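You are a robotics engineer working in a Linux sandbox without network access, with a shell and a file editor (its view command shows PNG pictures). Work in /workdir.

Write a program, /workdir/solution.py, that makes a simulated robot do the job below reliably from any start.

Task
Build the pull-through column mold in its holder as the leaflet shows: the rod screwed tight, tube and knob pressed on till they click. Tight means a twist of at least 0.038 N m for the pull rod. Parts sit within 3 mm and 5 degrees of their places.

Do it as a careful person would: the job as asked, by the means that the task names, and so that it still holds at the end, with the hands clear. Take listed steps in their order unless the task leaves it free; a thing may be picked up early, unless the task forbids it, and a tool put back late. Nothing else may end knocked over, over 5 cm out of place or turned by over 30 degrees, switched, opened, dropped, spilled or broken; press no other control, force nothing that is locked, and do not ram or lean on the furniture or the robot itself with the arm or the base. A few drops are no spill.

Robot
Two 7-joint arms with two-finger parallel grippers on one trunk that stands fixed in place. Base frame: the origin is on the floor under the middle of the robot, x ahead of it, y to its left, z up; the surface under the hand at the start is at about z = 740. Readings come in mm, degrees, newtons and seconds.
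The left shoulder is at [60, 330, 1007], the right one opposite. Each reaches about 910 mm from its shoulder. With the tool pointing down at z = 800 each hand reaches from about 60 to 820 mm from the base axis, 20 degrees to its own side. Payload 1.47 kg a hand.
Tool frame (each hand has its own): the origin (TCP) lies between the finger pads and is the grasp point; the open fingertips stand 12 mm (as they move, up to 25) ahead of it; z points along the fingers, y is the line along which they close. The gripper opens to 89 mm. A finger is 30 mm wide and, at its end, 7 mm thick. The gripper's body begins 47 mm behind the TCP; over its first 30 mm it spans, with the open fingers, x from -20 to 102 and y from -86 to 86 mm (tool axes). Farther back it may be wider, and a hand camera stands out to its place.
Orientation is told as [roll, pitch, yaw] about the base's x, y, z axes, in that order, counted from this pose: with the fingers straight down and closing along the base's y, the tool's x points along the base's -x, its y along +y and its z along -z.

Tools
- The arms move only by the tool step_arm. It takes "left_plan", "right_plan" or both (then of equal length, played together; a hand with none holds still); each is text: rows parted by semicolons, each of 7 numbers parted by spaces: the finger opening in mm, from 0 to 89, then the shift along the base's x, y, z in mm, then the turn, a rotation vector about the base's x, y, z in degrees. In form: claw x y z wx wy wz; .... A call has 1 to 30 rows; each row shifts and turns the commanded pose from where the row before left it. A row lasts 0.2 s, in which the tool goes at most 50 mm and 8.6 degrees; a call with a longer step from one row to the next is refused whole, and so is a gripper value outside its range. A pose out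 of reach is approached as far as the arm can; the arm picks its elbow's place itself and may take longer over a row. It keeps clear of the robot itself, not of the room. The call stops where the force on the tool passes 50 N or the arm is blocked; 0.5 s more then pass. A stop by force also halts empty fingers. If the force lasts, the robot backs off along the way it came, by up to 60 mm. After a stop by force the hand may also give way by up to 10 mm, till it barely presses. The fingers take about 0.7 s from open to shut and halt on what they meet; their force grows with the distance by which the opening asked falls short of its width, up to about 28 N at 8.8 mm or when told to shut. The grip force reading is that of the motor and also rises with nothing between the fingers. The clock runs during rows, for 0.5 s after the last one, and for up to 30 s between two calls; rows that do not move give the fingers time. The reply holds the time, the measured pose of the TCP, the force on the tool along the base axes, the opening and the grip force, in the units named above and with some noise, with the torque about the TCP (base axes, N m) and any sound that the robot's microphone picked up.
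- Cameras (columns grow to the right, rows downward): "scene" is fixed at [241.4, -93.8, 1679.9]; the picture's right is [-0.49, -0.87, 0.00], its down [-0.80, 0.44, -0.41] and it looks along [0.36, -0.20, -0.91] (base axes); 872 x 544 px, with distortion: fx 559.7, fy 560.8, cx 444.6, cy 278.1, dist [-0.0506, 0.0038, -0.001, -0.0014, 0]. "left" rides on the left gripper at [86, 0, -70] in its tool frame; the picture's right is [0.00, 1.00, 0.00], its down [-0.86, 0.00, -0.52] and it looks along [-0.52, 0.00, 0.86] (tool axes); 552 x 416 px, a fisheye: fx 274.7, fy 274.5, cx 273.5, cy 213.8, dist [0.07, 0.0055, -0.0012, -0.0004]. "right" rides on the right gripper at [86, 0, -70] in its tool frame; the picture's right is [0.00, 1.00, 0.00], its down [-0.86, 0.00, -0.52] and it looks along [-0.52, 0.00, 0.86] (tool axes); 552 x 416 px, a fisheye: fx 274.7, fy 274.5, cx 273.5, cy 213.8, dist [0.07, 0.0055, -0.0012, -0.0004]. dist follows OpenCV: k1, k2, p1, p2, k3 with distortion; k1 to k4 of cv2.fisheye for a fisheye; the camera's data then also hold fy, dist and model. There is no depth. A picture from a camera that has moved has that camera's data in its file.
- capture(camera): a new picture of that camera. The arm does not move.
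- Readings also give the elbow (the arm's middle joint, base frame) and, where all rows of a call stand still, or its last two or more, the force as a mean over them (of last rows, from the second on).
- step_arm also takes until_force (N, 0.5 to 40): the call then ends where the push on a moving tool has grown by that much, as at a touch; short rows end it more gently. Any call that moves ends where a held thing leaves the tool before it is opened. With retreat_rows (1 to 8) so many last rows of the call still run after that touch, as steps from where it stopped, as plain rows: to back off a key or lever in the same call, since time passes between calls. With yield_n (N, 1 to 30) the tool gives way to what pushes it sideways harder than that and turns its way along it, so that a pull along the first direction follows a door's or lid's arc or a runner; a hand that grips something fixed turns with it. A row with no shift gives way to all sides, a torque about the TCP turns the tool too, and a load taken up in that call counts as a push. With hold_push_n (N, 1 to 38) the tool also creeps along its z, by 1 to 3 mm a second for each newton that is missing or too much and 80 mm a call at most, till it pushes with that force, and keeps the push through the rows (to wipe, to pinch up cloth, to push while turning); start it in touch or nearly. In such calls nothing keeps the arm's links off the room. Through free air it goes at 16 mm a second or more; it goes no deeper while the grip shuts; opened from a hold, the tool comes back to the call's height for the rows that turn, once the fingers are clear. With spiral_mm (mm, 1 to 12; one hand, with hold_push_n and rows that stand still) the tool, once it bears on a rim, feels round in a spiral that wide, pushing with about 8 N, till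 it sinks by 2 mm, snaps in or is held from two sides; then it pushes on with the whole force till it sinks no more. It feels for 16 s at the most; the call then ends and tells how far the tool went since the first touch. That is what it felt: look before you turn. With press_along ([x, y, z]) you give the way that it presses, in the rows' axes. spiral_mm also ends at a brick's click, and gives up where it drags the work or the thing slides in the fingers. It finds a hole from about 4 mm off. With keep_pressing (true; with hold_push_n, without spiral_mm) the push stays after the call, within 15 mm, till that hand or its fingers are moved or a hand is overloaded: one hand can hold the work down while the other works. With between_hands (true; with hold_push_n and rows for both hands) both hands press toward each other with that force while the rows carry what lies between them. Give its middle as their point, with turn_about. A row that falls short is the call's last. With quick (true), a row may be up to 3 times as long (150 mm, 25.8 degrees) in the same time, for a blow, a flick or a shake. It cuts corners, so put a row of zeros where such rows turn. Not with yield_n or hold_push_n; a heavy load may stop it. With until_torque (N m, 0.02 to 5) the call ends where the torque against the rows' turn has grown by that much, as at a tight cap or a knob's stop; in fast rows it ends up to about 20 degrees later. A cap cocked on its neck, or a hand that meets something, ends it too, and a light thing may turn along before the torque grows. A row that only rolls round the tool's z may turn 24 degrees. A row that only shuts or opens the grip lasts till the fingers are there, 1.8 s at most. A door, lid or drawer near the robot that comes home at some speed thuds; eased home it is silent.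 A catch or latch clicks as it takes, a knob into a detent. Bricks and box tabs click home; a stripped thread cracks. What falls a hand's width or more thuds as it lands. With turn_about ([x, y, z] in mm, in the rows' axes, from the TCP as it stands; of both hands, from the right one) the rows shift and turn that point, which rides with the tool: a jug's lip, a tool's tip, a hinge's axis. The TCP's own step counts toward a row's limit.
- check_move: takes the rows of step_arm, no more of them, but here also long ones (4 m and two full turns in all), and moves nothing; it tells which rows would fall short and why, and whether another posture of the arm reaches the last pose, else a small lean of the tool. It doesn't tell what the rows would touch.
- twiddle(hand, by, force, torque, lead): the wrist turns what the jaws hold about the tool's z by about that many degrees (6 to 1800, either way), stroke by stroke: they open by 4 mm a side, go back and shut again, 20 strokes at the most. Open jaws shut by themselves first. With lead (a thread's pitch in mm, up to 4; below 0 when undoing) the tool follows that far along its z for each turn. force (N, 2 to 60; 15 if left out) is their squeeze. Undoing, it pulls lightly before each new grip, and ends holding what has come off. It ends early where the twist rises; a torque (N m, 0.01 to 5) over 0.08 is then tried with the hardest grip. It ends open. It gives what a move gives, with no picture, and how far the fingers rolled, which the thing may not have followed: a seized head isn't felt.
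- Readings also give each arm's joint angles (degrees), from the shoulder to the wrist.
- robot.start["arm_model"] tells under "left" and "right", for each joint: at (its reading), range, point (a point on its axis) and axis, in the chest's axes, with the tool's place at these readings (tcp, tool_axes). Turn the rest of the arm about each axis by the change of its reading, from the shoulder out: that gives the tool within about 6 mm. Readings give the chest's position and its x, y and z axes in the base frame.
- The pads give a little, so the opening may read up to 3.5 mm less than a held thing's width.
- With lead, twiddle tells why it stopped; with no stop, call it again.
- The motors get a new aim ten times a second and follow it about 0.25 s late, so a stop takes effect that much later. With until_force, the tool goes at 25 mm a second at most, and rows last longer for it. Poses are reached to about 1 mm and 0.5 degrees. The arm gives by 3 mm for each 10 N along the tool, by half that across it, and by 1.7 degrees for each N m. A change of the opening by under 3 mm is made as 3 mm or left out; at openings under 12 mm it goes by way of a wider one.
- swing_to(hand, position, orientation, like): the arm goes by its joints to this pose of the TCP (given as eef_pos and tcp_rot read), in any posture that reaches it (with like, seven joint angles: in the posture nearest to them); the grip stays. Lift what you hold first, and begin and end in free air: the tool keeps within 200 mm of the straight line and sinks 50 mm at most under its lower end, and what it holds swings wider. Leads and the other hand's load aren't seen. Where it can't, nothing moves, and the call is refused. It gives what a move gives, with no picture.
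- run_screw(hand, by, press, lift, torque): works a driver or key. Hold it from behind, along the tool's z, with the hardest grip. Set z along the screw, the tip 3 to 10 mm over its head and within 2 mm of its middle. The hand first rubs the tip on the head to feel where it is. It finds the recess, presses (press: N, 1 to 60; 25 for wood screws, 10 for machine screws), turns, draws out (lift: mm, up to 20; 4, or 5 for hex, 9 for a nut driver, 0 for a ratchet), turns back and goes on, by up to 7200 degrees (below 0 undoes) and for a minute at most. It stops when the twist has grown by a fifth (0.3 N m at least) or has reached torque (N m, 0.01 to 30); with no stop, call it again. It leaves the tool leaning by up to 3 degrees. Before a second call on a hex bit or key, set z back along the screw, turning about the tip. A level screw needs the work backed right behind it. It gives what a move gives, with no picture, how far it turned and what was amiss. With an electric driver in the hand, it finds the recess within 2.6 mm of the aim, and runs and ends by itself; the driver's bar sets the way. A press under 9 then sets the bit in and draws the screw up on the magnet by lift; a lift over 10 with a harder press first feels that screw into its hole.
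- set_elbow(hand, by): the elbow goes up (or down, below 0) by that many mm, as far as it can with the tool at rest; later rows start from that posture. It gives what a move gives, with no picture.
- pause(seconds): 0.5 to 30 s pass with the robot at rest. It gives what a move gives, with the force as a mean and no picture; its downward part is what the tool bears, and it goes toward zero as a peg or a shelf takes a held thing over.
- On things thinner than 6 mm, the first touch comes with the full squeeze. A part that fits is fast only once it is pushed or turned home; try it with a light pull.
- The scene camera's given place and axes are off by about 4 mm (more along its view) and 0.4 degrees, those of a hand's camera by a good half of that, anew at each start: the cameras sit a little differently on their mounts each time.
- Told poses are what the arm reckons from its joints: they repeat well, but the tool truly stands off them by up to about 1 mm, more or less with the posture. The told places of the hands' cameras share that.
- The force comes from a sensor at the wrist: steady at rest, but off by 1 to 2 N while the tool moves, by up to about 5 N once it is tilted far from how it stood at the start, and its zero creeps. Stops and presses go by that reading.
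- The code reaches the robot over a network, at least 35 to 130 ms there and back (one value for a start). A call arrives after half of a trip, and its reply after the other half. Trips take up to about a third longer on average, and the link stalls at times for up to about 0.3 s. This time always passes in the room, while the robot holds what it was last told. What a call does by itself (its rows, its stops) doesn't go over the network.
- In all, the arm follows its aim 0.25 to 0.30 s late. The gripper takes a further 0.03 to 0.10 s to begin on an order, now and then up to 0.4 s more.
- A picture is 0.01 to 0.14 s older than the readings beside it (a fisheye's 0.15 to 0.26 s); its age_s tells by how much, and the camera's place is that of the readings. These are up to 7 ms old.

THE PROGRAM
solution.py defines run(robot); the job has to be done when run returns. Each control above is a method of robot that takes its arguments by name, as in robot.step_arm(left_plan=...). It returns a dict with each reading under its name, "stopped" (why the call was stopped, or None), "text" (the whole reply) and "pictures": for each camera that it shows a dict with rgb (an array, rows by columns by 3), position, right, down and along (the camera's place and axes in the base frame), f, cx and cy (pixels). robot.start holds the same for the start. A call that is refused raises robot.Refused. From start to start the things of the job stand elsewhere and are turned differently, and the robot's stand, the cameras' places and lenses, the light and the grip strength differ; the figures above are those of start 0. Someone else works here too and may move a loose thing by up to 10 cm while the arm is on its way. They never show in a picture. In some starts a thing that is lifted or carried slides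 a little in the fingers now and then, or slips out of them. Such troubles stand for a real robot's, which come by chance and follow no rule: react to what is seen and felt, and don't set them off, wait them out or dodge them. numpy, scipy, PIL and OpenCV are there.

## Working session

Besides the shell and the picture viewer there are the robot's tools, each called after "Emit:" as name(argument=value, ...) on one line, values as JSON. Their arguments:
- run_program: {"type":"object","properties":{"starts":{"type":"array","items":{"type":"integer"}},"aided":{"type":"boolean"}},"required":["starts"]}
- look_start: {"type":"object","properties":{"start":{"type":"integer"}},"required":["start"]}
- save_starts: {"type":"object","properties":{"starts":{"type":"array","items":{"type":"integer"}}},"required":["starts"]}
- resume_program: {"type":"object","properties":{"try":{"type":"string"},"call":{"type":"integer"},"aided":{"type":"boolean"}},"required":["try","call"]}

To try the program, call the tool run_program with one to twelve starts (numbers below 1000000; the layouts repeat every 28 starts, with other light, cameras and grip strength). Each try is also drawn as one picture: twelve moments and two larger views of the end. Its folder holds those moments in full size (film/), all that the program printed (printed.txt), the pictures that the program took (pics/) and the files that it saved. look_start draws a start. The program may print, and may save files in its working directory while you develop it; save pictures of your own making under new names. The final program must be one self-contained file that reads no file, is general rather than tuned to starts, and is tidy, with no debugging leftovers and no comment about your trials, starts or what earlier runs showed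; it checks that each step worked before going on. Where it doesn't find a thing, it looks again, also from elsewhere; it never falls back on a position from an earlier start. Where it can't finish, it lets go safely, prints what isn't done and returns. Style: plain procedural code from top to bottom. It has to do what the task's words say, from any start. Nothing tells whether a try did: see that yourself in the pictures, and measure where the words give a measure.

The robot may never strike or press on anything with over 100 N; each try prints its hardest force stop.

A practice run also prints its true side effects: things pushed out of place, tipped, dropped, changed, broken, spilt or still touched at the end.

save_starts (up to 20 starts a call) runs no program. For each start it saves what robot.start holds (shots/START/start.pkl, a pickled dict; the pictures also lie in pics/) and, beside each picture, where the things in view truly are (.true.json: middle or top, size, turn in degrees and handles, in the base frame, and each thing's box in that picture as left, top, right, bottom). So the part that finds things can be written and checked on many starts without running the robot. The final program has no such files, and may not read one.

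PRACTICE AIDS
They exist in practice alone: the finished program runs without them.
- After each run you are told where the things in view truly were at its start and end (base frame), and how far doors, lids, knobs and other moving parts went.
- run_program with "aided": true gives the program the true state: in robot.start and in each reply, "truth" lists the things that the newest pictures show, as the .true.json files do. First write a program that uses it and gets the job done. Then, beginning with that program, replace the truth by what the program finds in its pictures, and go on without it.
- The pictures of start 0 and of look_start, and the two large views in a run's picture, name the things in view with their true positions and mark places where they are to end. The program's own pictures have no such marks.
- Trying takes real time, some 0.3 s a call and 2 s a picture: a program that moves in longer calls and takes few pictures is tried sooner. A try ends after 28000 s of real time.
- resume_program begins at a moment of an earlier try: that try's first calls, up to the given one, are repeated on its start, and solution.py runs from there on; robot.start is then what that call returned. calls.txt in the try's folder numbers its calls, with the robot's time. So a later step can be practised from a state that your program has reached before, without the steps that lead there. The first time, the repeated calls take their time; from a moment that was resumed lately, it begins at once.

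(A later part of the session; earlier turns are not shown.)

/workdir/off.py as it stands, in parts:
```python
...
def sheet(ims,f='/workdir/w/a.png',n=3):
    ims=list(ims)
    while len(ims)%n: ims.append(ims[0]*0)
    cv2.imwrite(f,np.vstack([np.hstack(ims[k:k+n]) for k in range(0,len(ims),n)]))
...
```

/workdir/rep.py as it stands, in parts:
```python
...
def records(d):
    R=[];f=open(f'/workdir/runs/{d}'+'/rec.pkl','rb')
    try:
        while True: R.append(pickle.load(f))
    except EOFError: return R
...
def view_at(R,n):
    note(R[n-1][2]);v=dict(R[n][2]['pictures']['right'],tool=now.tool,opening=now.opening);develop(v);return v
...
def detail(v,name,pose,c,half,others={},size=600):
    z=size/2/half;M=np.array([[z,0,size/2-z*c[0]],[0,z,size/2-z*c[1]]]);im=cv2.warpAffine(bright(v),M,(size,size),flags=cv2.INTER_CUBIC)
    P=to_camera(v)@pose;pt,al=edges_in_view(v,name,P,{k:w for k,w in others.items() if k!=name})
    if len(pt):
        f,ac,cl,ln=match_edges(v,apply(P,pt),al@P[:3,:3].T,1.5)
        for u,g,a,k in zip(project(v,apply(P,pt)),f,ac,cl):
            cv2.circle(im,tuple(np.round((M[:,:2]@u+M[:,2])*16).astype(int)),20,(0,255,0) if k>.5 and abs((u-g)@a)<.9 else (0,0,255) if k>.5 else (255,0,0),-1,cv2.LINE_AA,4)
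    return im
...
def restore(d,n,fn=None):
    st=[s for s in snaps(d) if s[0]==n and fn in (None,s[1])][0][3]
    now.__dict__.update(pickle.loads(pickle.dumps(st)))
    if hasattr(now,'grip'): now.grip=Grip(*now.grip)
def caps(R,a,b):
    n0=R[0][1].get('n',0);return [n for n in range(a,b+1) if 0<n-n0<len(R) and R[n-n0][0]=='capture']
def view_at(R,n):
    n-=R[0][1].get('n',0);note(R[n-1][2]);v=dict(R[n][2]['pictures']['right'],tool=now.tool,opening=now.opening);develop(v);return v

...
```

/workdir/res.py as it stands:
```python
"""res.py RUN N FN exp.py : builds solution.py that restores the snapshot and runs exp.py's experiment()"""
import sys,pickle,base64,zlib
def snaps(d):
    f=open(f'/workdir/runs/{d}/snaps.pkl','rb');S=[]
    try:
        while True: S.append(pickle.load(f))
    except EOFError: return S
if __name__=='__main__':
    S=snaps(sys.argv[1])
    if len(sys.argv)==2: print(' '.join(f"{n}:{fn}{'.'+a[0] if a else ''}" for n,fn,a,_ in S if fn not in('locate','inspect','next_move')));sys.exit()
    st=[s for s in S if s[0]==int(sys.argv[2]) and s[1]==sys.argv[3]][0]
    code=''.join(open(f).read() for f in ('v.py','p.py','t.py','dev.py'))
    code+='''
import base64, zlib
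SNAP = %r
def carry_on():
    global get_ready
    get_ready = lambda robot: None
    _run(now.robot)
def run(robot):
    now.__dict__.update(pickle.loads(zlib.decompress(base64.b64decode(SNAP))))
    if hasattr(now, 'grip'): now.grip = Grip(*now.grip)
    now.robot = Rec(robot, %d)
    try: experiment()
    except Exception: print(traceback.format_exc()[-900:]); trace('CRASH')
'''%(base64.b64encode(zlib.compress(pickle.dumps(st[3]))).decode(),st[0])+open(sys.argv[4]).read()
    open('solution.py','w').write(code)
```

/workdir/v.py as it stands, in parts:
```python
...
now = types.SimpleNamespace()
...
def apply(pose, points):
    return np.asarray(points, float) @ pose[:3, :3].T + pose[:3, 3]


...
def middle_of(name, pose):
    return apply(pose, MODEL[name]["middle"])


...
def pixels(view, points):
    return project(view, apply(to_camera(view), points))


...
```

```bash
cd /workdir && for s in 18 19; do echo == $s; grep -v -E " (route|line) " runs/027_start$s/log.txt | cut -c1-210 | head -90; done
```

```text
== 18
30 calibrate [84.13 -1.84 -71.27] [-0.29 -0.07 -0.01] [587.85 -279.77 739.26] 0.08 [0.88 0.76 0.80 0.98 0.93 0.88 0.83 0.63 0.62 0.77 0.78 0.82 0.74 0.80 0.74 0.84 0.72 0.84 0.74 0.79 0.80 0.90 0.89 0.77 0.86 0
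30 calibrate [84.12 -1.83 -71.28] [0.00 -0.00 0.00] [587.85 -279.77 739.27] 0.08 [0.88 0.76 0.80 0.98 0.93 0.88 0.83 0.63 0.62 0.78 0.79 0.83 0.75 0.81 0.76 0.88 0.74 0.85 0.78 0.80 0.81 0.90 0.88 0.79 0.86 0.8
30 holder [587.61 -279.91 740.70] 0.10
30 stock screen (2.80) ([678.87 -196.40 750.70] 0.00 9.55)
30 stock lid (2.00) ([418.63 -416.58 748.70] 0.00 67.33)
30 stock knob (1.80) ([519.30 -469.53 751.70] 0.00 4.02)
30 stock tube (1.78) ([647.02 -92.31 765.70] 90.00 -28.22)
30 stock block (1.51) ([655.52 -365.21 755.70] 0.00 63.87)
30 stock cone (2.28) ([597.84 -517.58 762.70] 0.00 8.00)
30 stock rod (1.87) ([669.51 -336.27 821.50] 0.20 0.00)
30 near_seat cup [0.14 -0.66 10.02] [1.71 0.49 -0.19] (0.21 0.29) -0.19 [-0.01]
30 stock cup (2.44 2.26 0.58) ([453.34 -223.94 753.20] 0.00 33.99)
30 plan cup 1.00 ([453.34 -223.94 775.32 213.99 0.00 0.00] 71.40 [587.61 -279.91 785.32 180.10 0.00 -0.00] 71.40 [0.00 0.00 34.62])
33 locate cup [0.15 0.09 -0.44] [-0.35 0.07 -0.04] 0.83 2.05 [0.85]
37 gripped cup 49.90 4.80 [-2.00 -0.40 5.10] [0.01 0.38 1.42]
41 load cup [0.02 -0.13 0.67] [0.03 -0.01 -0.00] 0.61
41 rim holder [-0.13 -0.03 0.19 0.00 -0.01 -0.00 0.06 -0.14 -0.00 0.00 -0.09] [0.62 0.29]
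44 feel cup (0.00 0.00 0.00) (0.41 -0.23 0.06 2.09) [-0.10 0.30 0.10]
46 slid? 0.27 0.54 [-1.17 -0.08 3.55] [0.05 2.73 0.08]
46 slid? 0.54 0.44 [1.42 -0.10 0.22] [-0.09 9.03 0.03]
46 load cup [-1.17 -0.08 3.55] [0.05 2.73 0.08] 0.54
46 seated cup -1.46 [-0.20 0.30 0.00]
55 near_seat cup [0.38 0.30 -0.86] [0.21 0.15 0.13] (0.82 0.27) 1.87 [0.88]
55 plan screen 0.89 ([678.87 -196.40 775.67 189.55 0.00 -0.00] 29 [588.01 -279.64 790.67 180.23 0.00 -0.00] 22 [0.00 0.00 34.97])
59 locate screen [0.75 0.06 -0.04] [0.08 0.27 -0.13] 0.93 2.42 [0.66]
63 gripped screen 14.80 27.70 [-0.20 0.10 0.50] [-0.26 -0.08 -0.13]
67 load screen [0.06 0.01 0.26] [-0.00 -0.01 0.00] 0.89
67 rim cup [-0.06 0.00 0.13 -0.00 -0.00 0.00 0.26 -0.06 0.00 0.01 -0.05] [0.80 0.78]
70 feel screen (0.00 0.00 0.00) (0.42 -0.42 0.15 2.16) [0.00 0.10 -0.20]
72 feel screen (0.00 0.40 0.00) (0.08 1.71 -0.45 3.26) [0.10 0.00 0.50]
74 feel screen (0.00 0.20 0.00) (-0.51 -0.83 0.05 -0.54) [0.30 -0.20 0.10]
76 slid? 0.54 0.61 [-0.40 0.01 -0.07] [0.02 -1.43 -0.00]
76 slid? 0.54 0.19 [-1.77 -0.03 3.88] [0.01 28.66 -0.00]
76 load screen [-0.06 0.01 -0.01] [0.00 -0.00 0.00] 0.54
76 seated screen -0.32 [0.30 -0.40 0.20]
85 near_seat screen [-0.43 -0.77 -0.45] [0.11 0.42 0.60] (0.91 0.53) 2.04 [0.50]
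85 plan rod 0.77 ([669.60 -336.48 885.77 180.00 0.19 0.08] 22 [587.99 -280.51 913.47 180.77 0.00 -0.00] 22 [0.00 0.00 141.77])
88 locate rod [0.19 -0.33 -0.01] [-0.13 0.13 -0.04] 0.81 0.82 [0.08]
92 gripped rod 8.10 27.80 [0.10 0.60 -0.30] [-0.26 -0.14 -0.45]
96 load rod [-0.04 0.00 0.00] [0.00 0.00 -0.00] 0.82
96 rim screen [-0.01 0.00 0.00 0.00 0.00 -0.00 -0.06 0.03 0.00 0.00 -0.02] [0.82 0.92]
99 feel rod (0.00 0.00 0.00) (0.78 -0.09 0.21 12.78) [-0.30 -0.30 0.20]
102 feel rod (-0.20 0.00 0.00) (-0.32 0.32 0.21 8.88) [-0.20 -0.10 0.50]
104 feel rod (-0.80 0.00 0.00) (-1.76 0.26 0.21 9.09) [-0.40 0.30 -0.30]
106 feel rod (-1.20 0.20 0.00) (-0.81 0.87 0.21 8.98) [0.40 0.10 0.20]
108 feel rod (-1.40 0.80 0.00) (-1.16 0.43 0.21 8.78) [0.30 -0.20 0.50]
110 feel rod (-1.60 1.00 0.00) (-1.41 1.13 0.21 9.08) [0.40 0.10 0.20]
112 feel rod (-1.00 -0.20 0.00) (-0.83 -0.03 0.21 8.88) [0.20 0.30 0.50]
114 feel rod (-1.20 -0.40 0.00) (-1.77 -1.07 0.21 8.78) [-0.20 0.50 0.20]
116 feel rod (-1.20 -0.60 0.00) (-0.93 0.02 0.21 8.98) [0.60 0.10 0.50]
118 feel rod (-1.20 -0.60 0.00) (-1.38 -0.08 0.21 9.08) [0.30 0.30 0.50]
120 feel rod (-0.40 -1.00 0.00) (-0.87 -1.76 0.21 8.98) [0.40 1.60 -0.20]
122 feel rod (-0.40 -0.80 0.00) (0.61 -0.70 0.21 9.08) [0.30 0.80 0.00]
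124 feel rod (-0.60 -0.80 0.00) (-1.28 -1.02 0.21 8.98) [0.10 0.80 0.20]
126 feel rod (-0.40 -0.80 0.00) (-0.52 -1.13 0.21 8.98) [-0.20 0.50 0.50]
128 feel rod (0.40 1.20 0.00) (0.44 0.31 0.21 8.78) [-0.20 0.30 0.10]
130 feel rod (0.40 1.40 0.00) (0.25 1.41 0.21 8.88) [0.10 0.10 0.30]
132 feel rod (0.00 -0.40 0.00) (-0.07 0.01 0.21 9.08) [0.10 0.60 0.20]
134 feel rod (1.20 0.80 0.00) (0.98 1.59 0.21 9.08) [-0.20 0.20 0.40]
136 load rod [0.04 0.11 0.01] [-0.02 0.01 -0.00] 0.81
136 rim screen [0.00 0.02 0.01 -0.00 0.00 -0.00 0.21 0.04 0.00 -0.00 -0.04] [0.81 0.51]
138 feel rod (0.00 0.00 0.00) (-0.23 -0.46 0.25 9.06) [0.20 0.40 0.20]
140 feel rod (0.20 0.40 0.00) (0.48 0.23 0.25 8.86) [0.10 0.10 -0.10]
142 feel rod (-0.40 0.60 0.00) (0.40 0.95 0.25 8.86) [0.00 0.30 0.50]
144 feel rod (-0.40 0.60 0.00) (-1.12 0.35 0.25 8.86) [-0.30 0.50 0.10]
146 feel rod (-0.40 0.60 0.00) (-1.12 0.35 0.25 8.96) [-0.40 -0.10 -0.10]
148 feel rod (-0.20 0.40 0.00) (1.21 0.80 0.25 8.96) [-0.50 0.50 0.10]
150 feel rod (-0.20 0.60 0.00) (-0.62 0.44 0.25 9.16) [0.30 0.20 0.30]
152 feel rod (1.20 -0.80 0.00) (0.76 -0.53 0.25 9.06) [-0.20 0.90 0.00]
154 feel rod (-0.80 -1.00 0.00) (-1.44 -1.05 0.25 9.06) [-0.20 0.90 0.00]
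156 feel rod (0.00 -1.20 0.00) (0.45 -1.20 0.25 8.96) [0.00 0.80 0.40]
158 feel rod (-0.40 1.20 0.00) (-0.92 1.24 0.25 9.06) [0.10 0.50 0.00]
160 feel rod (-0.60 -1.00 0.00) (0.10 -0.84 0.25 9.06) [0.10 0.50 0.00]
162 feel rod (0.00 0.20 0.00) (-0.33 0.43 0.25 9.26) [0.30 0.40 0.10]
164 feel rod (-0.80 -0.60 0.00) (-0.35 -0.84 0.25 9.06) [0.20 0.00 0.30]
166 feel rod (1.40 -0.20 0.00) (1.66 -0.17 0.25 9.16) [0.10 0.00 0.10]
168 feel rod (0.00 1.40 0.00) (-0.12 0.83 0.25 9.06) [0.60 0.30 0.10]
170 feel rod (-1.00 -0.40 0.00) (-1.68 -0.80 0.25 8.76) [-0.10 0.70 -0.10]
172 feel rod (1.00 0.00 0.00) (1.21 0.49 0.25 9.06) [0.10 0.70 0.10]
174 load rod [-0.01 -0.09 0.01] [0.01 0.00 -0.00] 0.84
174 rim screen [-0.00 -0.02 0.00 0.00 0.00 -0.00 0.15 0.10 0.00 -0.00 -0.01] [0.84 0.82]
176 feel rod (0.00 0.00 0.00) (-0.36 0.10 0.26 9.35) [0.00 0.40 0.50]
178 feel rod (0.40 -0.20 0.00) (0.76 -0.43 0.26 11.35) [0.10 0.80 -0.30]
181 feel rod (-0.80 0.20 0.00) (-0.25 0.30 0.26 11.65) [0.10 0.50 0.50]
184 feel rod (-0.80 -0.40 0.00) (-0.77 -0.37 0.26 9.05) [0.20 0.40 0.60]
186 feel rod (-1.20 -0.40 0.00) (-1.79 -0.68 0.26 9.06) [0.20 0.40 0.40]
188 feel rod (-1.60 -0.20 0.00) (-1.60 0.72 0.26 9.15) [0.00 0.40 0.40]
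190 feel rod (-1.80 0.00 0.00) (-1.65 -0.22 0.16 11.65) [0.20 1.00 -0.10]
193 feel rod (-1.20 0.80 0.00) (-0.95 -0.72 0.16 11.15) [0.30 0.70 -0.80]
196 feel rod (-1.20 1.00 0.00) (-1.83 0.73 0.16 11.95) [0.80 0.10 -0.10]
== 19
30 calibrate [89.08 -1.71 -74.50] [-0.07 -0.12 0.06] [587.40 -279.26 738.58] -0.04 [0.92 0.66 0.79 0.91 0.91 0.94 0.80 0.78 0.68 0.76 0.78 0.78 0.78 0.74 0.70 0.83 0.68 0.80 0.81 0.80 0.83 0.93 0.86 0.74 0.86 0
30 calibrate [89.08 -1.73 -74.50] [-0.00 0.00 0.00] [587.40 -279.26 738.57] -0.04 [0.92 0.67 0.79 0.91 0.91 0.94 0.80 0.78 0.68 0.78 0.79 0.78 0.80 0.75 0.76 0.83 0.67 0.80 0.82 0.81 0.85 0.93 0.88 0.76 0.87 0.
30 holder [587.52 -279.34 739.74] -0.14
30 stock screen (2.66) ([697.77 -484.33 749.74] 0.00 33.57)
30 stock lid (1.97) ([445.32 -414.56 747.74] 0.00 50.67)
30 stock knob (1.82) ([671.62 -316.09 750.74] 0.00 -8.10)
30 stock tube (1.68) ([409.04 -150.02 764.74] 90.00 -107.82)
30 stock block (1.44) ([582.41 -428.82 754.74] 0.00 65.76)
30 stock cone (2.18) ([682.96 -144.10 761.74] 0.00 -15.98)
30 stock rod (1.65) ([595.49 -400.36 820.77] 0.27 -0.00)
30 near_seat cup [-0.40 -0.76 9.23] [1.81 -0.07 0.21] (0.21 0.29) -0.17 [-0.01]
30 stock cup (2.46 2.28 0.59) ([504.05 -46.55 752.24] 0.00 62.99)
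30 plan cup 0.83 ([504.05 -46.55 774.36 152.99 0.00 0.00] 71.40 [587.52 -279.34 784.36 179.86 0.00 -0.00] 71.40 [0.00 0.00 34.62])
33 locate cup [0.34 -0.10 -0.49] [0.27 -0.35 -0.07] 0.83 2.12 [0.84]
37 gripped cup 49.60 3.90 [-0.10 0.80 2.70] [-0.29 0.44 1.22]
41 slid? 0.54 0.68 [-1.35 -0.15 1.88] [-0.36 -1.22 0.19]
41 slid? 0.54 0.68 [-1.40 -0.15 1.93] [-0.36 -1.24 0.19]
41 load cup [0.12 0.18 0.40] [-0.05 -0.04 0.06] 0.54
41 rim holder [-0.06 0.03 0.13 -0.01 -0.01 0.01 0.16 -0.11 -0.00 0.00 0.00] [0.56 0.63]
44 feel cup (0.00 0.00 0.00) (0.41 -0.56 -0.11 -0.41) [0.30 0.50 0.10]
46 slid? 0.54 0.64 [-2.05 -0.33 1.83] [-0.27 -1.40 0.21]
46 slid? 0.54 0.59 [-2.43 -0.23 1.47] [0.07 1.85 0.48]
46 load cup [0.20 0.03 -0.11] [-0.04 -0.13 0.01] 0.54
46 seated cup -0.30 [0.10 0.60 0.10]
55 near_seat cup [0.08 0.24 -1.09] [0.18 0.19 -0.03] (0.83 0.31) 1.91 [0.89]
55 plan screen 1.01 ([697.77 -484.33 774.71 213.57 -0.00 0.00] 29 [587.79 -279.24 789.71 179.83 0.00 -0.00] 22 [0.00 0.00 34.97])
58 locate screen [0.91 0.02 -0.10] [-0.10 0.26 -0.42] 0.96 2.55 [0.79]
62 gripped screen 14.80 27.20 [0.00 0.40 0.80] [0.18 -0.28 -0.21]
66 slid? 0.39 0.47 [2.26 0.18 -1.64] [0.02 1.85 -0.01]
66 slid? 0.39 0.36 [-8.59 0.20 6.50] [0.01 -22.43 -0.22]
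66 load screen [0.20 0.06 -0.03] [0.01 0.00 -0.00] 0.39
66 rim cup [0.03 0.01 -0.04 0.00 0.00 -0.00 0.25 -0.04 0.00 0.01 0.03] [0.42 0.79]
69 feel screen (0.00 0.00 0.00) (0.29 -0.50 0.09 3.37) [-0.10 0.40 0.30]
71 feel screen (0.00 0.40 0.00) (-0.41 0.69 0.09 0.47) [0.20 0.50 1.00]
73 slid? 0.07 0.15 [0.19 -0.06 0.99] [0.02 -0.49 -0.03]
73 slid? 0.07 0.39 [3.00 -0.03 -3.67] [0.04 24.67 -0.04]
73 load screen [3.00 -0.03 -3.67] [0.04 24.67 -0.04] 0.39
73 rim cup [-0.00 -0.01 0.00 0.00 0.00 -0.00 -0.01 -0.20 0.00 0.00 -0.06] [0.42 0.22]
75 feel screen (0.00 0.00 0.00) (0.27 -0.81 -0.15 6.59) [-1.50 1.00 0.50]
77 feel screen (0.00 0.20 0.00) (0.16 0.58 -0.12 6.69) [-0.30 0.70 -0.20]
79 feel screen (0.00 -0.20 0.00) (0.12 0.25 0.39 6.31) [-0.70 0.90 0.00]
81 feel screen (-0.60 -0.40 0.00) (-0.93 -0.97 -0.16 6.23) [-0.70 0.80 0.10]
83 feel screen (-0.60 -0.40 0.00) (-0.49 0.22 -0.08 6.11) [-0.40 0.50 0.20]
85 feel screen (-0.80 -0.40 0.40) (-0.68 -0.86 0.34 5.44) [-0.20 0.20 0.50]
87 feel screen (-1.20 -0.20 0.40) (-0.63 -0.15 0.39 5.72) [-0.80 0.50 2.60]
89 feel screen (-1.20 -0.20 0.40) (-1.19 0.04 0.34 5.64) [-0.10 0.50 0.60]
91 feel screen (-1.20 -0.40 0.40) (-1.39 -0.01 0.38 6.14) [0.30 0.20 -0.30]
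93 feel screen (-0.80 -0.40 0.80) (-0.98 -1.00 0.88 5.94) [-0.60 0.80 0.20]
95 feel screen (-0.80 -0.40 0.80) (-0.38 -0.28 0.85 5.41) [-0.20 0.20 2.00]
97 feel screen (-0.80 -0.40 0.80) (-0.99 0.10 0.88 7.24) [-0.50 0.50 -0.10]
99 feel screen (-0.40 -0.80 0.40) (-0.39 -0.95 0.32 6.01) [-0.10 0.70 0.40]
101 feel screen (-0.60 -0.40 0.40) (-0.63 -0.96 0.34 4.83) [-0.20 0.40 2.00]
103 feel screen (-0.80 -0.40 0.80) (-0.38 -0.12 0.79 5.61) [-0.70 0.60 0.60]
105 feel screen (-0.80 -0.40 0.80) (-1.18 0.12 0.78 6.11) [0.10 0.60 0.00]
107 feel screen (-0.60 -0.40 0.40) (-0.44 -0.72 0.72 5.69) [-0.50 0.50 0.50]
109 feel screen (-0.60 -0.40 0.40) (-0.93 -0.50 0.28 5.73) [-0.40 0.60 0.30]
111 slid? 0.42 0.39 [1.21 0.00 0.22] [-0.01 5.13 0.00]
111 slid? 0.42 0.28 [7.91 0.07 -14.27] [0.04 35.45 0.08]
111 load screen [-0.13 -0.01 -0.04] [0.00 0.00 -0.00] 0.42
111 rim cup [-0.01 -0.00 -0.02 0.00 0.00 -0.00 -0.01 -0.03 -0.00 0.00 -0.06] [0.40 0.22]
113 feel screen (0.00 0.00 0.00) (-0.03 -0.50 -0.22 5.62) [-0.80 0.30 0.20]
115 feel screen (0.00 0.40 0.00) (0.37 0.48 0.29 7.51) [-0.70 0.60 -0.10]
117 feel screen (0.00 -0.80 -0.40) (-0.43 -0.40 -0.73 5.88) [-0.10 0.60 0.10]
119 feel screen (0.00 -1.00 -0.40) (-0.03 -1.56 -0.17 5.62) [-0.50 0.70 0.00]
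121 feel screen (0.00 -1.00 -0.40) (0.57 -0.05 -0.17 7.62) [-0.90 0.60 0.20]
123 feel screen (0.00 -1.20 -0.40) (-0.32 -1.67 -0.67 5.72) [-0.30 0.10 0.30]
125 feel screen (0.40 -1.40 -0.40) (0.78 -1.37 -0.67 7.62) [-0.60 0.60 0.20]
127 feel screen (-0.80 -1.20 -0.40) (-0.88 -1.89 -0.23 6.10) [-0.40 0.10 0.10]
129 feel screen (-0.80 -1.20 -0.40) (-0.63 -1.26 -0.17 4.72) [0.30 0.20 0.90]
131 feel screen (-1.40 -0.60 0.00) (-1.23 0.34 -0.17 5.62) [0.10 0.40 1.20]
133 feel screen (-1.40 -0.60 0.00) (-1.13 -1.13 0.23 5.82) [0.60 0.70 0.00]
135 feel screen (-1.40 -0.60 -0.40) (-1.53 -0.34 -0.27 5.92) [0.10 0.20 0.10]
137 feel screen (-0.80 -1.00 -0.40) (-1.33 -1.39 -0.83 5.88) [-0.30 0.60 0.30]
139 feel screen (-0.80 -1.00 -0.40) (-1.33 -1.34 -0.27 5.72) [-0.40 0.70 -0.10]
141 feel screen (-0.60 -1.00 -0.40) (0.12 -0.14 -0.27 5.90) [-0.60 0.30 1.50]
143 feel screen (-0.60 -1.00 -0.40) (-0.58 -1.32 -0.38 4.87) [-0.50 0.40 1.20]
145 feel screen (-0.60 -1.00 -0.40) (-0.18 -1.37 -0.33 5.57) [-0.30 0.60 0.20]
147 feel screen (-0.60 -1.00 -0.40) (-1.08 -0.59 -0.32 5.40) [-0.40 0.30 -0.30]
149 slid? 0.38 0.39 [1.32 0.01 0.20] [-0.01 5.53 0.00]
149 slid? 0.38 0.28 [3.51 0.00 -2.18] [-0.00 24.30 0.00]
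149 load screen [-0.16 0.01 -0.06] [0.00 0.00 -0.00] 0.38
149 rim cup [-0.01 0.00 -0.02 0.00 0.00 -0.00 -0.02 0.04 0.00 -0.00 0.02] [0.38 0.30]
151 feel screen (0.00 0.00 0.00) (-0.10 -0.18 -0.33 5.89) [-0.30 0.60 0.40]
153 feel screen (0.00 0.60 0.00) (-0.20 1.07 0.23 6.02) [-0.30 0.00 0.40]
155 feel screen (0.60 0.20 0.00) (0.25 0.27 0.23 7.73) [-0.50 0.40 0.10]
157 feel screen (-0.80 0.40 -0.40) (0.30 -0.55 -0.77 5.29) [-0.10 -0.30 1.70]
159 feel screen (-1.00 0.00 0.00) (-1.20 0.32 0.18 5.02) [0.10 0.30 1.10]
161 feel screen (-1.20 -0.20 0.00) (-1.26 0.23 0.17 5.70) [-0.60 0.20 0.30]
163 feel screen (0.00 -1.00 0.00) (-0.19 -1.23 -0.37 5.58) [-0.40 0.00 0.00]
165 feel screen (-1.20 -0.60 0.00) (-0.95 -0.45 0.07 5.97) [-0.60 0.40 -0.10]
```

```bash
cd /workdir && cat off.py | head -60; cat > n1.py <<'E'
from rep import *
ims=[]
for d,ns in (('027_start19',(66,73)),('027_start22',(70,77))):
    R=records(d)
    S=[s for s in snaps(d) if s[1]=='feel_in']
    n0=S[1][0];restore(d,n0,'feel_in')
    for n in ns:
        v=view_at(R,n);pose=now.tool@now.held
        c=pixels(v,middle_of('screen',pose))
        ims.append(detail(v,'screen',pose,c,75,now.poses))
sheet(ims,2)
E
python n1.py
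```

```text
import pickle,sys,time,glob,os
for _f in 'vpt': exec(compile(open(f'/workdir/{_f}.py').read(),_f+'.py','exec'))
np.set_printoptions(precision=2,suppress=True,linewidth=200)
def fmt(a):
    if isinstance(a,(float,np.floating)): return '%.2f'%a
    if isinstance(a,np.ndarray): return '['+' '.join('%.2f'%x for x in a.ravel())+']'
    if isinstance(a,(list,tuple)): return '('+' '.join(map(fmt,a))+')'
    return str(a)
SHOW=set()
def trace(*a):
    if a[0] in SHOW or 'all' in SHOW: print(getattr(getattr(now,'robot',None),'n',0),*map(fmt,a))
TN={'cup':'foot cup','lid':'guide lid','screen':'pattern screen','knob':'pull knob','tube':'square tube','cone':'pouring cone','block':'parts block','rod':'pull rod'}
def loadview(f):
    p=pickle.load(open(f,'rb'));T=np.eye(4);T[:3,:3]=p['tcp'][1];T[:3,3]=p['tcp'][0]
    C=np.eye(4);C[:3,:3]=Rotation.from_matrix(np.array([p['right'],p['down'],p['along']]).T).as_matrix();C[:3,3]=p['position']
    p['tool']=T;p['cam']=C;p.setdefault('opening',88.8);return p
def setup(V,margin=12):
    now.mount=inv(V[0]['tool'])@V[0]['cam'];now.table=740;now.poses={};now.built=[];now.load=None
    now.wood=wood_colour(V)
    for v in V: develop(v,margin)
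def truth(V):
    T={}
    for v in V:
        for t in (v['truth']['things'] if isinstance(v['truth'],dict) else v['truth']): T[t['name']]=t
    return T
def classes(v):
    im=sum(v[k][...,None]*np.array(c) for k,c in dict(teal=(255,255,0),orange=(0,128,255),brown=(0,0,200),black=(200,0,200),pale=(255,255,255),table=(0,110,0)).items())
    return np.clip(im*(.4+.6*v['free'][...,None]),0,255).astype(np.uint8)
def bright(v): return np.clip((np.maximum(v['image'],0)/230.)**.7*255,0,255).astype(np.uint8)[:,:,::-1].copy()
def overlay(v,poses,z=1,c=None,half=None,others=None):
    if c is None: M=np.array([[z,0,0],[0,z,0.]]);size=(int(552*z),int(416*z))
    else: z=200/half;M=np.array([[z,0,200-z*c[0]],[0,z,200-z*c[1]]]);size=(400,400)
    im=cv2.warpAffine(bright(v),M,size,flags=cv2.INTER_CUBIC)
    for n,T in (poses.items() if isinstance(poses,dict) else poses):
        P=to_camera(v)@T;pt,_=edges_in_view(v,n,P,{k:w for k,w in (others if others is not None else now.poses).items() if k!=n})
        for u in project(v,apply(P,pt)): cv2.circle(im,tuple(np.round((M[:,:2]@u+M[:,2])*16).astype(int)),10,(0,0,255),-1,cv2.LINE_AA,4)
    return im
def sheet(ims,f='/workdir/w/a.png',n=3):
    ims=list(ims)
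    while len(ims)%n: ims.append(ims[0]*0)
    cv2.imwrite(f,np.vstack([np.hstack(ims[k:k+n]) for k in range(0,len(ims),n)]))
def topmap(z=1.4):
    im=np.zeros((*FLOOR_SHAPE,3),np.uint8);im[now.open_floor]=(0,70,0)
    C=now.clutter[np.argsort(now.clutter[:,2])];im[((C[:,0]-160)//4).astype(int),((C[:,1]+900)//4).astype(int)]=cv2.applyColorMap(np.clip((C[:,2]-740)*2,0,255).astype(np.uint8)[None],cv2.COLORMAP_JET)[0]
    C=surfaces(now.poses);im[((C[:,0]-160)//4).astype(int),((C[:,1]+900)//4).astype(int)]=160
    return cv2.resize(im[::-1,::-1],None,fx=z,fy=z)Traceback (most recent call last):
  File "/workdir/n1.py", line 11, in <module>
    sheet(ims,2)
    ~~~~~^^^^^^^
  File "/workdir/off.py", line 41, in sheet
    cv2.imwrite(f,np.vstack([np.hstack(ims[k:k+n]) for k in range(0,len(ims),n)]))
    ~~~~~~~~~~~^^^^^^^^^^^^^^^^^^^^^^^^^^^^^^^^^^^^^^^^^^^^^^^^^^^^^^^^^^^^^^^^^^^
cv2.error: OpenCV(4.12.0) :-1: error: (-5:Bad argument) in function 'imwrite'
> Overload resolution failed:
>  - Expected 'filename' to be a str or path-like object
>  - Expected 'filename' to be a str or path-like object
```

```bash
cd /workdir && sed -i 's/sheet(ims,2)/sheet(ims,n=2)/' n1.py && python n1.py
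```

```text
(no output)
```

View /workdir/w/a.png

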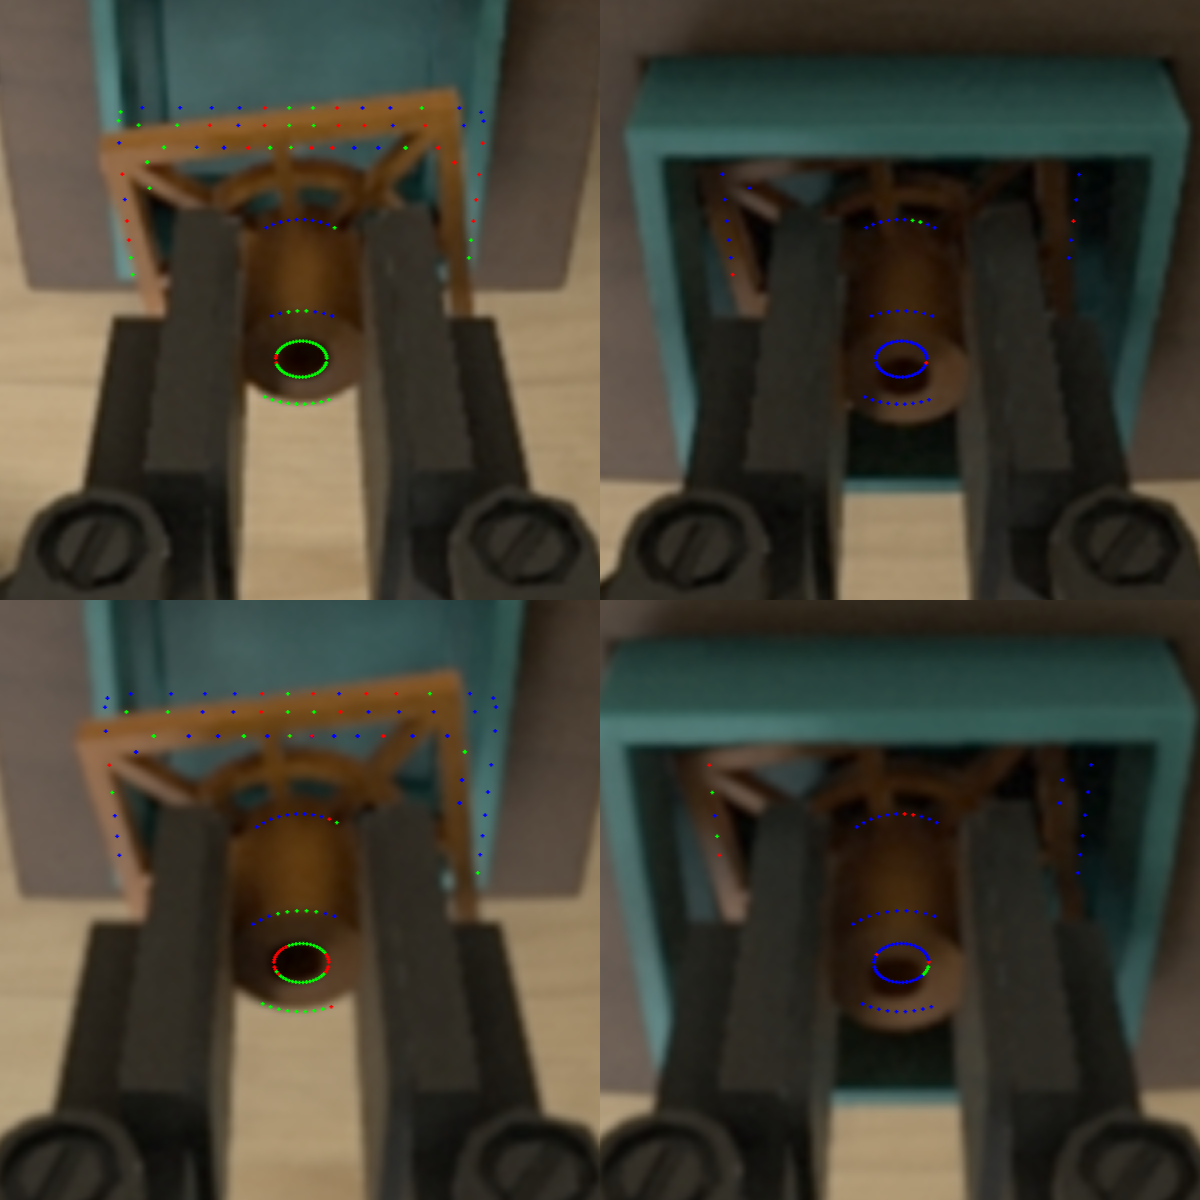

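```bash
cd /workdir && cat > n1.py <<'E'
from rep import *
ims=[]
for d,ns in (('027_start18',(96,136)),('027_start23',(None,None)),('027_start15',(None,None))):
    R=records(d)
    S=[s for s in snaps(d) if s[1]=='feel_in']
    n0=S[2][0];restore(d,n0,'feel_in')
    C=caps(R,n0,n0+60)[:2];print(d,C)
    for n in C:
        v=view_at(R,n);pose=now.tool@now.held
        c=pixels(v,apply(pose,(0,0,10)))
        ims.append(detail(v,'rod',pose,c,45,now.poses,400))
        if n==C[0]:
            c=pixels(v,apply(pose,(0,0,140)))
            ims.append(detail(v,'rod',pose,c,100,now.poses,400))
sheet(ims,n=3)
E
python n1.py; for s in 23 15; do echo == $s; grep -E " (load|rim|gripped|locate|seated|feel|near_seat|slid.) (rod|screen)" runs/027_start$s/log.txt | cut -c1-150 | head -36; done
```

```text
027_start18 [96, 136]
027_start23 [93, 149]
027_start15 [100, 150]
== 23
58 locate screen [0.62 -0.26 -0.04] [0.27 0.27 -0.24] 0.96 2.55 [0.70]
62 gripped screen 14.50 27.60 [0.10 -0.20 0.20] [-0.56 -0.18 -0.31]
66 load screen [-0.36 -0.13 -4.18] [0.06 -0.93 0.05] 0.79
69 feel screen (0.00 0.00 0.00) (0.26 -0.12 -0.31 2.42) [0.00 0.00 0.00]
71 feel screen (-0.40 0.00 0.00) (-0.47 0.17 0.29 0.22) [0.20 0.00 0.00]
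73 load screen [-0.04 0.08 0.01] [0.01 0.00 -0.00] 0.45
73 seated screen 0.31 [0.20 0.00 0.10]
82 near_seat screen [-0.26 -0.13 0.09] [0.40 0.23 0.10] (0.88 0.89) 2.25 [0.56]
85 locate rod [0.20 0.29 -0.04] [0.05 0.28 -0.32] 0.84 0.87 [0.14]
89 gripped rod 8.00 27.80 [0.20 0.30 0.00] [-0.27 -0.44 -0.13]
93 load rod [0.00 0.05 0.00] [-0.00 0.00 0.00] 0.72
93 rim screen [-0.00 0.01 0.00 0.00 0.00 0.00 -0.08 0.00 -0.00 0.00 -0.00] [0.73 0.83]
96 feel rod (0.00 0.00 0.00) (-0.09 -0.40 -0.22 14.39) [0.60 0.30 0.30]
99 feel rod (0.20 0.40 0.00) (1.10 0.60 -0.22 14.79) [0.10 0.00 0.20]
102 feel rod (0.00 0.40 0.00) (-0.83 0.30 -0.23 14.39) [0.40 0.10 0.20]
105 feel rod (0.00 0.40 0.00) (-0.04 -0.14 -0.22 14.48) [0.30 0.00 0.30]
108 feel rod (0.00 0.60 0.00) (-0.10 1.24 -0.22 14.39) [0.10 0.10 0.20]
111 feel rod (0.00 0.60 0.00) (0.45 0.15 -0.22 14.48) [0.10 0.10 0.30]
114 feel rod (-0.20 0.60 0.00) (0.05 0.80 -0.22 14.28) [0.60 0.20 0.30]
117 feel rod (1.00 -1.00 0.00) (0.65 -1.39 -0.22 14.29) [0.20 0.10 0.20]
120 feel rod (-1.20 -1.00 0.00) (-0.40 -0.90 -0.22 14.39) [0.70 0.20 0.30]
123 feel rod (1.00 -0.40 0.00) (-0.19 -0.60 -0.22 14.19) [0.30 -0.10 0.20]
126 feel rod (1.00 -0.40 0.00) (1.64 -0.60 -0.22 14.48) [0.30 0.10 0.10]
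129 feel rod (-1.40 -0.60 0.00) (-1.10 0.05 -0.23 14.49) [0.60 0.10 0.10]
132 feel rod (0.80 -0.60 0.00) (-0.09 -1.50 -0.22 14.49) [0.10 0.30 0.30]
135 feel rod (0.80 -0.60 0.00) (1.44 -0.56 -0.22 14.58) [0.10 0.20 0.20]
138 feel rod (-1.20 -0.80 0.00) (-2.09 -0.64 -0.72 14.49) [0.70 0.50 0.10]
141 feel rod (0.80 -0.40 0.00) (2.19 -0.91 -0.62 14.29) [0.10 0.20 0.20]
144 feel rod (0.80 -0.40 0.00) (-0.34 -0.74 -0.62 14.29) [0.10 0.30 0.20]
147 feel rod (0.80 -0.40 0.00) (1.21 0.14 -0.63 14.49) [-0.10 0.20 0.20]
149 load rod [0.05 -0.10 0.01] [0.02 0.01 -0.00] 0.78
149 rim screen [0.01 -0.01 0.01 0.00 0.00 -0.00 0.02 0.13 0.00 -0.00 -0.00] [0.78 0.77]
152 feel rod (0.00 0.00 0.00) (0.10 0.34 -0.62 14.27) [0.20 0.20 0.20]
155 feel rod (-0.20 -0.40 0.00) (-0.25 -0.44 -0.62 14.27) [0.10 0.20 0.20]
158 feel rod (0.60 -0.40 0.00) (0.65 0.14 -0.63 14.37) [0.30 0.30 0.10]
161 feel rod (0.40 -0.60 0.00) (0.38 -1.89 -0.62 14.17) [0.10 0.30 0.20]
== 15
61 locate screen [0.31 -0.00 -0.00] [-0.06 0.41 -0.09] 0.96 2.56 [0.76]
65 gripped screen 14.40 27.80 [0.00 0.10 0.10] [-0.56 -0.23 -0.36]
69 load screen [0.06 0.12 0.21] [-0.01 -0.00 0.02] 0.87
72 feel screen (0.00 0.00 0.00) (0.32 0.37 0.18 2.39) [0.10 0.30 -0.10]
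74 feel screen (0.00 -0.40 0.00) (-0.17 -0.17 0.17 2.39) [0.10 0.20 0.00]
76 feel screen (0.60 -0.40 0.00) (1.18 -1.14 -0.32 3.09) [0.10 0.50 0.00]
78 feel screen (-0.20 0.40 -0.40) (-0.67 0.07 -0.32 -0.51) [0.40 0.20 0.00]
80 load screen [-0.04 0.11 0.01] [-0.01 -0.00 0.00] 0.51
80 seated screen -0.52 [0.10 0.40 -0.20]
89 near_seat screen [-0.42 -0.06 -0.27] [0.08 0.32 0.12] (0.88 0.84) 2.01 [0.55]
92 locate rod [-0.20 -0.10 -0.02] [0.10 0.13 0.02] 0.87 0.92 [0.15]
96 gripped rod 8.10 27.80 [0.20 0.50 0.00] [0.03 0.40 0.15]
100 load rod [4.68 -0.61 0.41] [0.21 2.84 -0.00] 0.77
100 rim screen [0.00 -0.03 0.01 0.00 0.00 -0.00 -0.04 0.04 0.00 0.00 -0.01] [0.78 0.87]
103 feel rod (0.00 0.00 0.00) (1.34 0.29 0.05 14.60) [0.10 0.20 0.20]
106 feel rod (0.00 0.00 0.00) (-1.74 -0.52 0.06 14.44) [0.10 0.30 0.40]
109 feel rod (-0.20 -0.20 0.00) (0.25 -0.12 0.04 14.40) [0.30 0.30 0.10]
112 feel rod (-0.80 0.40 0.00) (-0.95 0.78 0.05 14.32) [0.40 0.40 0.00]
115 feel rod (-0.60 -0.20 0.00) (-0.05 0.27 0.04 14.40) [0.20 0.40 0.10]
118 feel rod (-0.80 -0.20 0.00) (-1.04 -1.17 0.06 14.21) [0.10 0.30 0.20]
121 feel rod (-0.80 -0.20 0.00) (-0.70 -0.02 0.06 13.91) [0.10 0.20 0.10]
124 feel rod (0.00 -1.00 0.00) (-0.29 0.12 0.12 14.12) [0.20 0.30 0.20]
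127 feel rod (0.00 -1.00 0.00) (-0.09 -1.87 0.05 14.01) [0.40 0.40 0.20]
130 feel rod (0.00 -1.00 0.00) (-0.25 -0.47 0.06 14.01) [0.20 0.10 0.00]
133 feel rod (0.80 -1.20 0.00) (1.61 -1.07 0.14 14.10) [0.20 0.30 0.20]
136 feel rod (0.40 -1.00 0.00) (-0.54 -0.97 0.16 4.31) [0.10 0.00 -0.10]
138 feel rod (-0.20 -1.20 0.00) (0.26 -1.37 0.16 3.91) [0.40 0.00 0.20]
140 feel rod (0.80 -1.20 0.00) (0.26 -1.37 0.16 3.91) [0.30 0.10 -0.10]
142 feel rod (0.80 -1.00 0.00) (1.05 -0.27 0.13 3.10) [0.20 0.00 -0.10]
144 feel rod (0.80 -1.00 0.00) (1.60 -2.10 0.07 3.11) [0.50 0.00 -0.10]
146 feel rod (1.00 -1.40 0.00) (0.61 -1.37 0.13 2.81) [0.20 0.20 -0.70]
148 feel rod (1.00 -1.60 0.00) (0.61 -1.16 0.16 -3.78) [0.40 0.10 -0.50]
150 load rod [-0.03 -0.06 0.00] [0.01 -0.00 -0.00] 0.61
150 seated rod -3.78 [0.20 0.10 -0.40]
159 near_seat rod [0.56 0.14 3.75] [0.30 -0.25 -0.00] (0.18 0.19 0.20) -0.26 [-0.09]
177 near_seat rod [0.10 0.96 4.08] [0.98 0.18 0.00] (0.21 0.21 0.21) -0.20 [-0.04]
```

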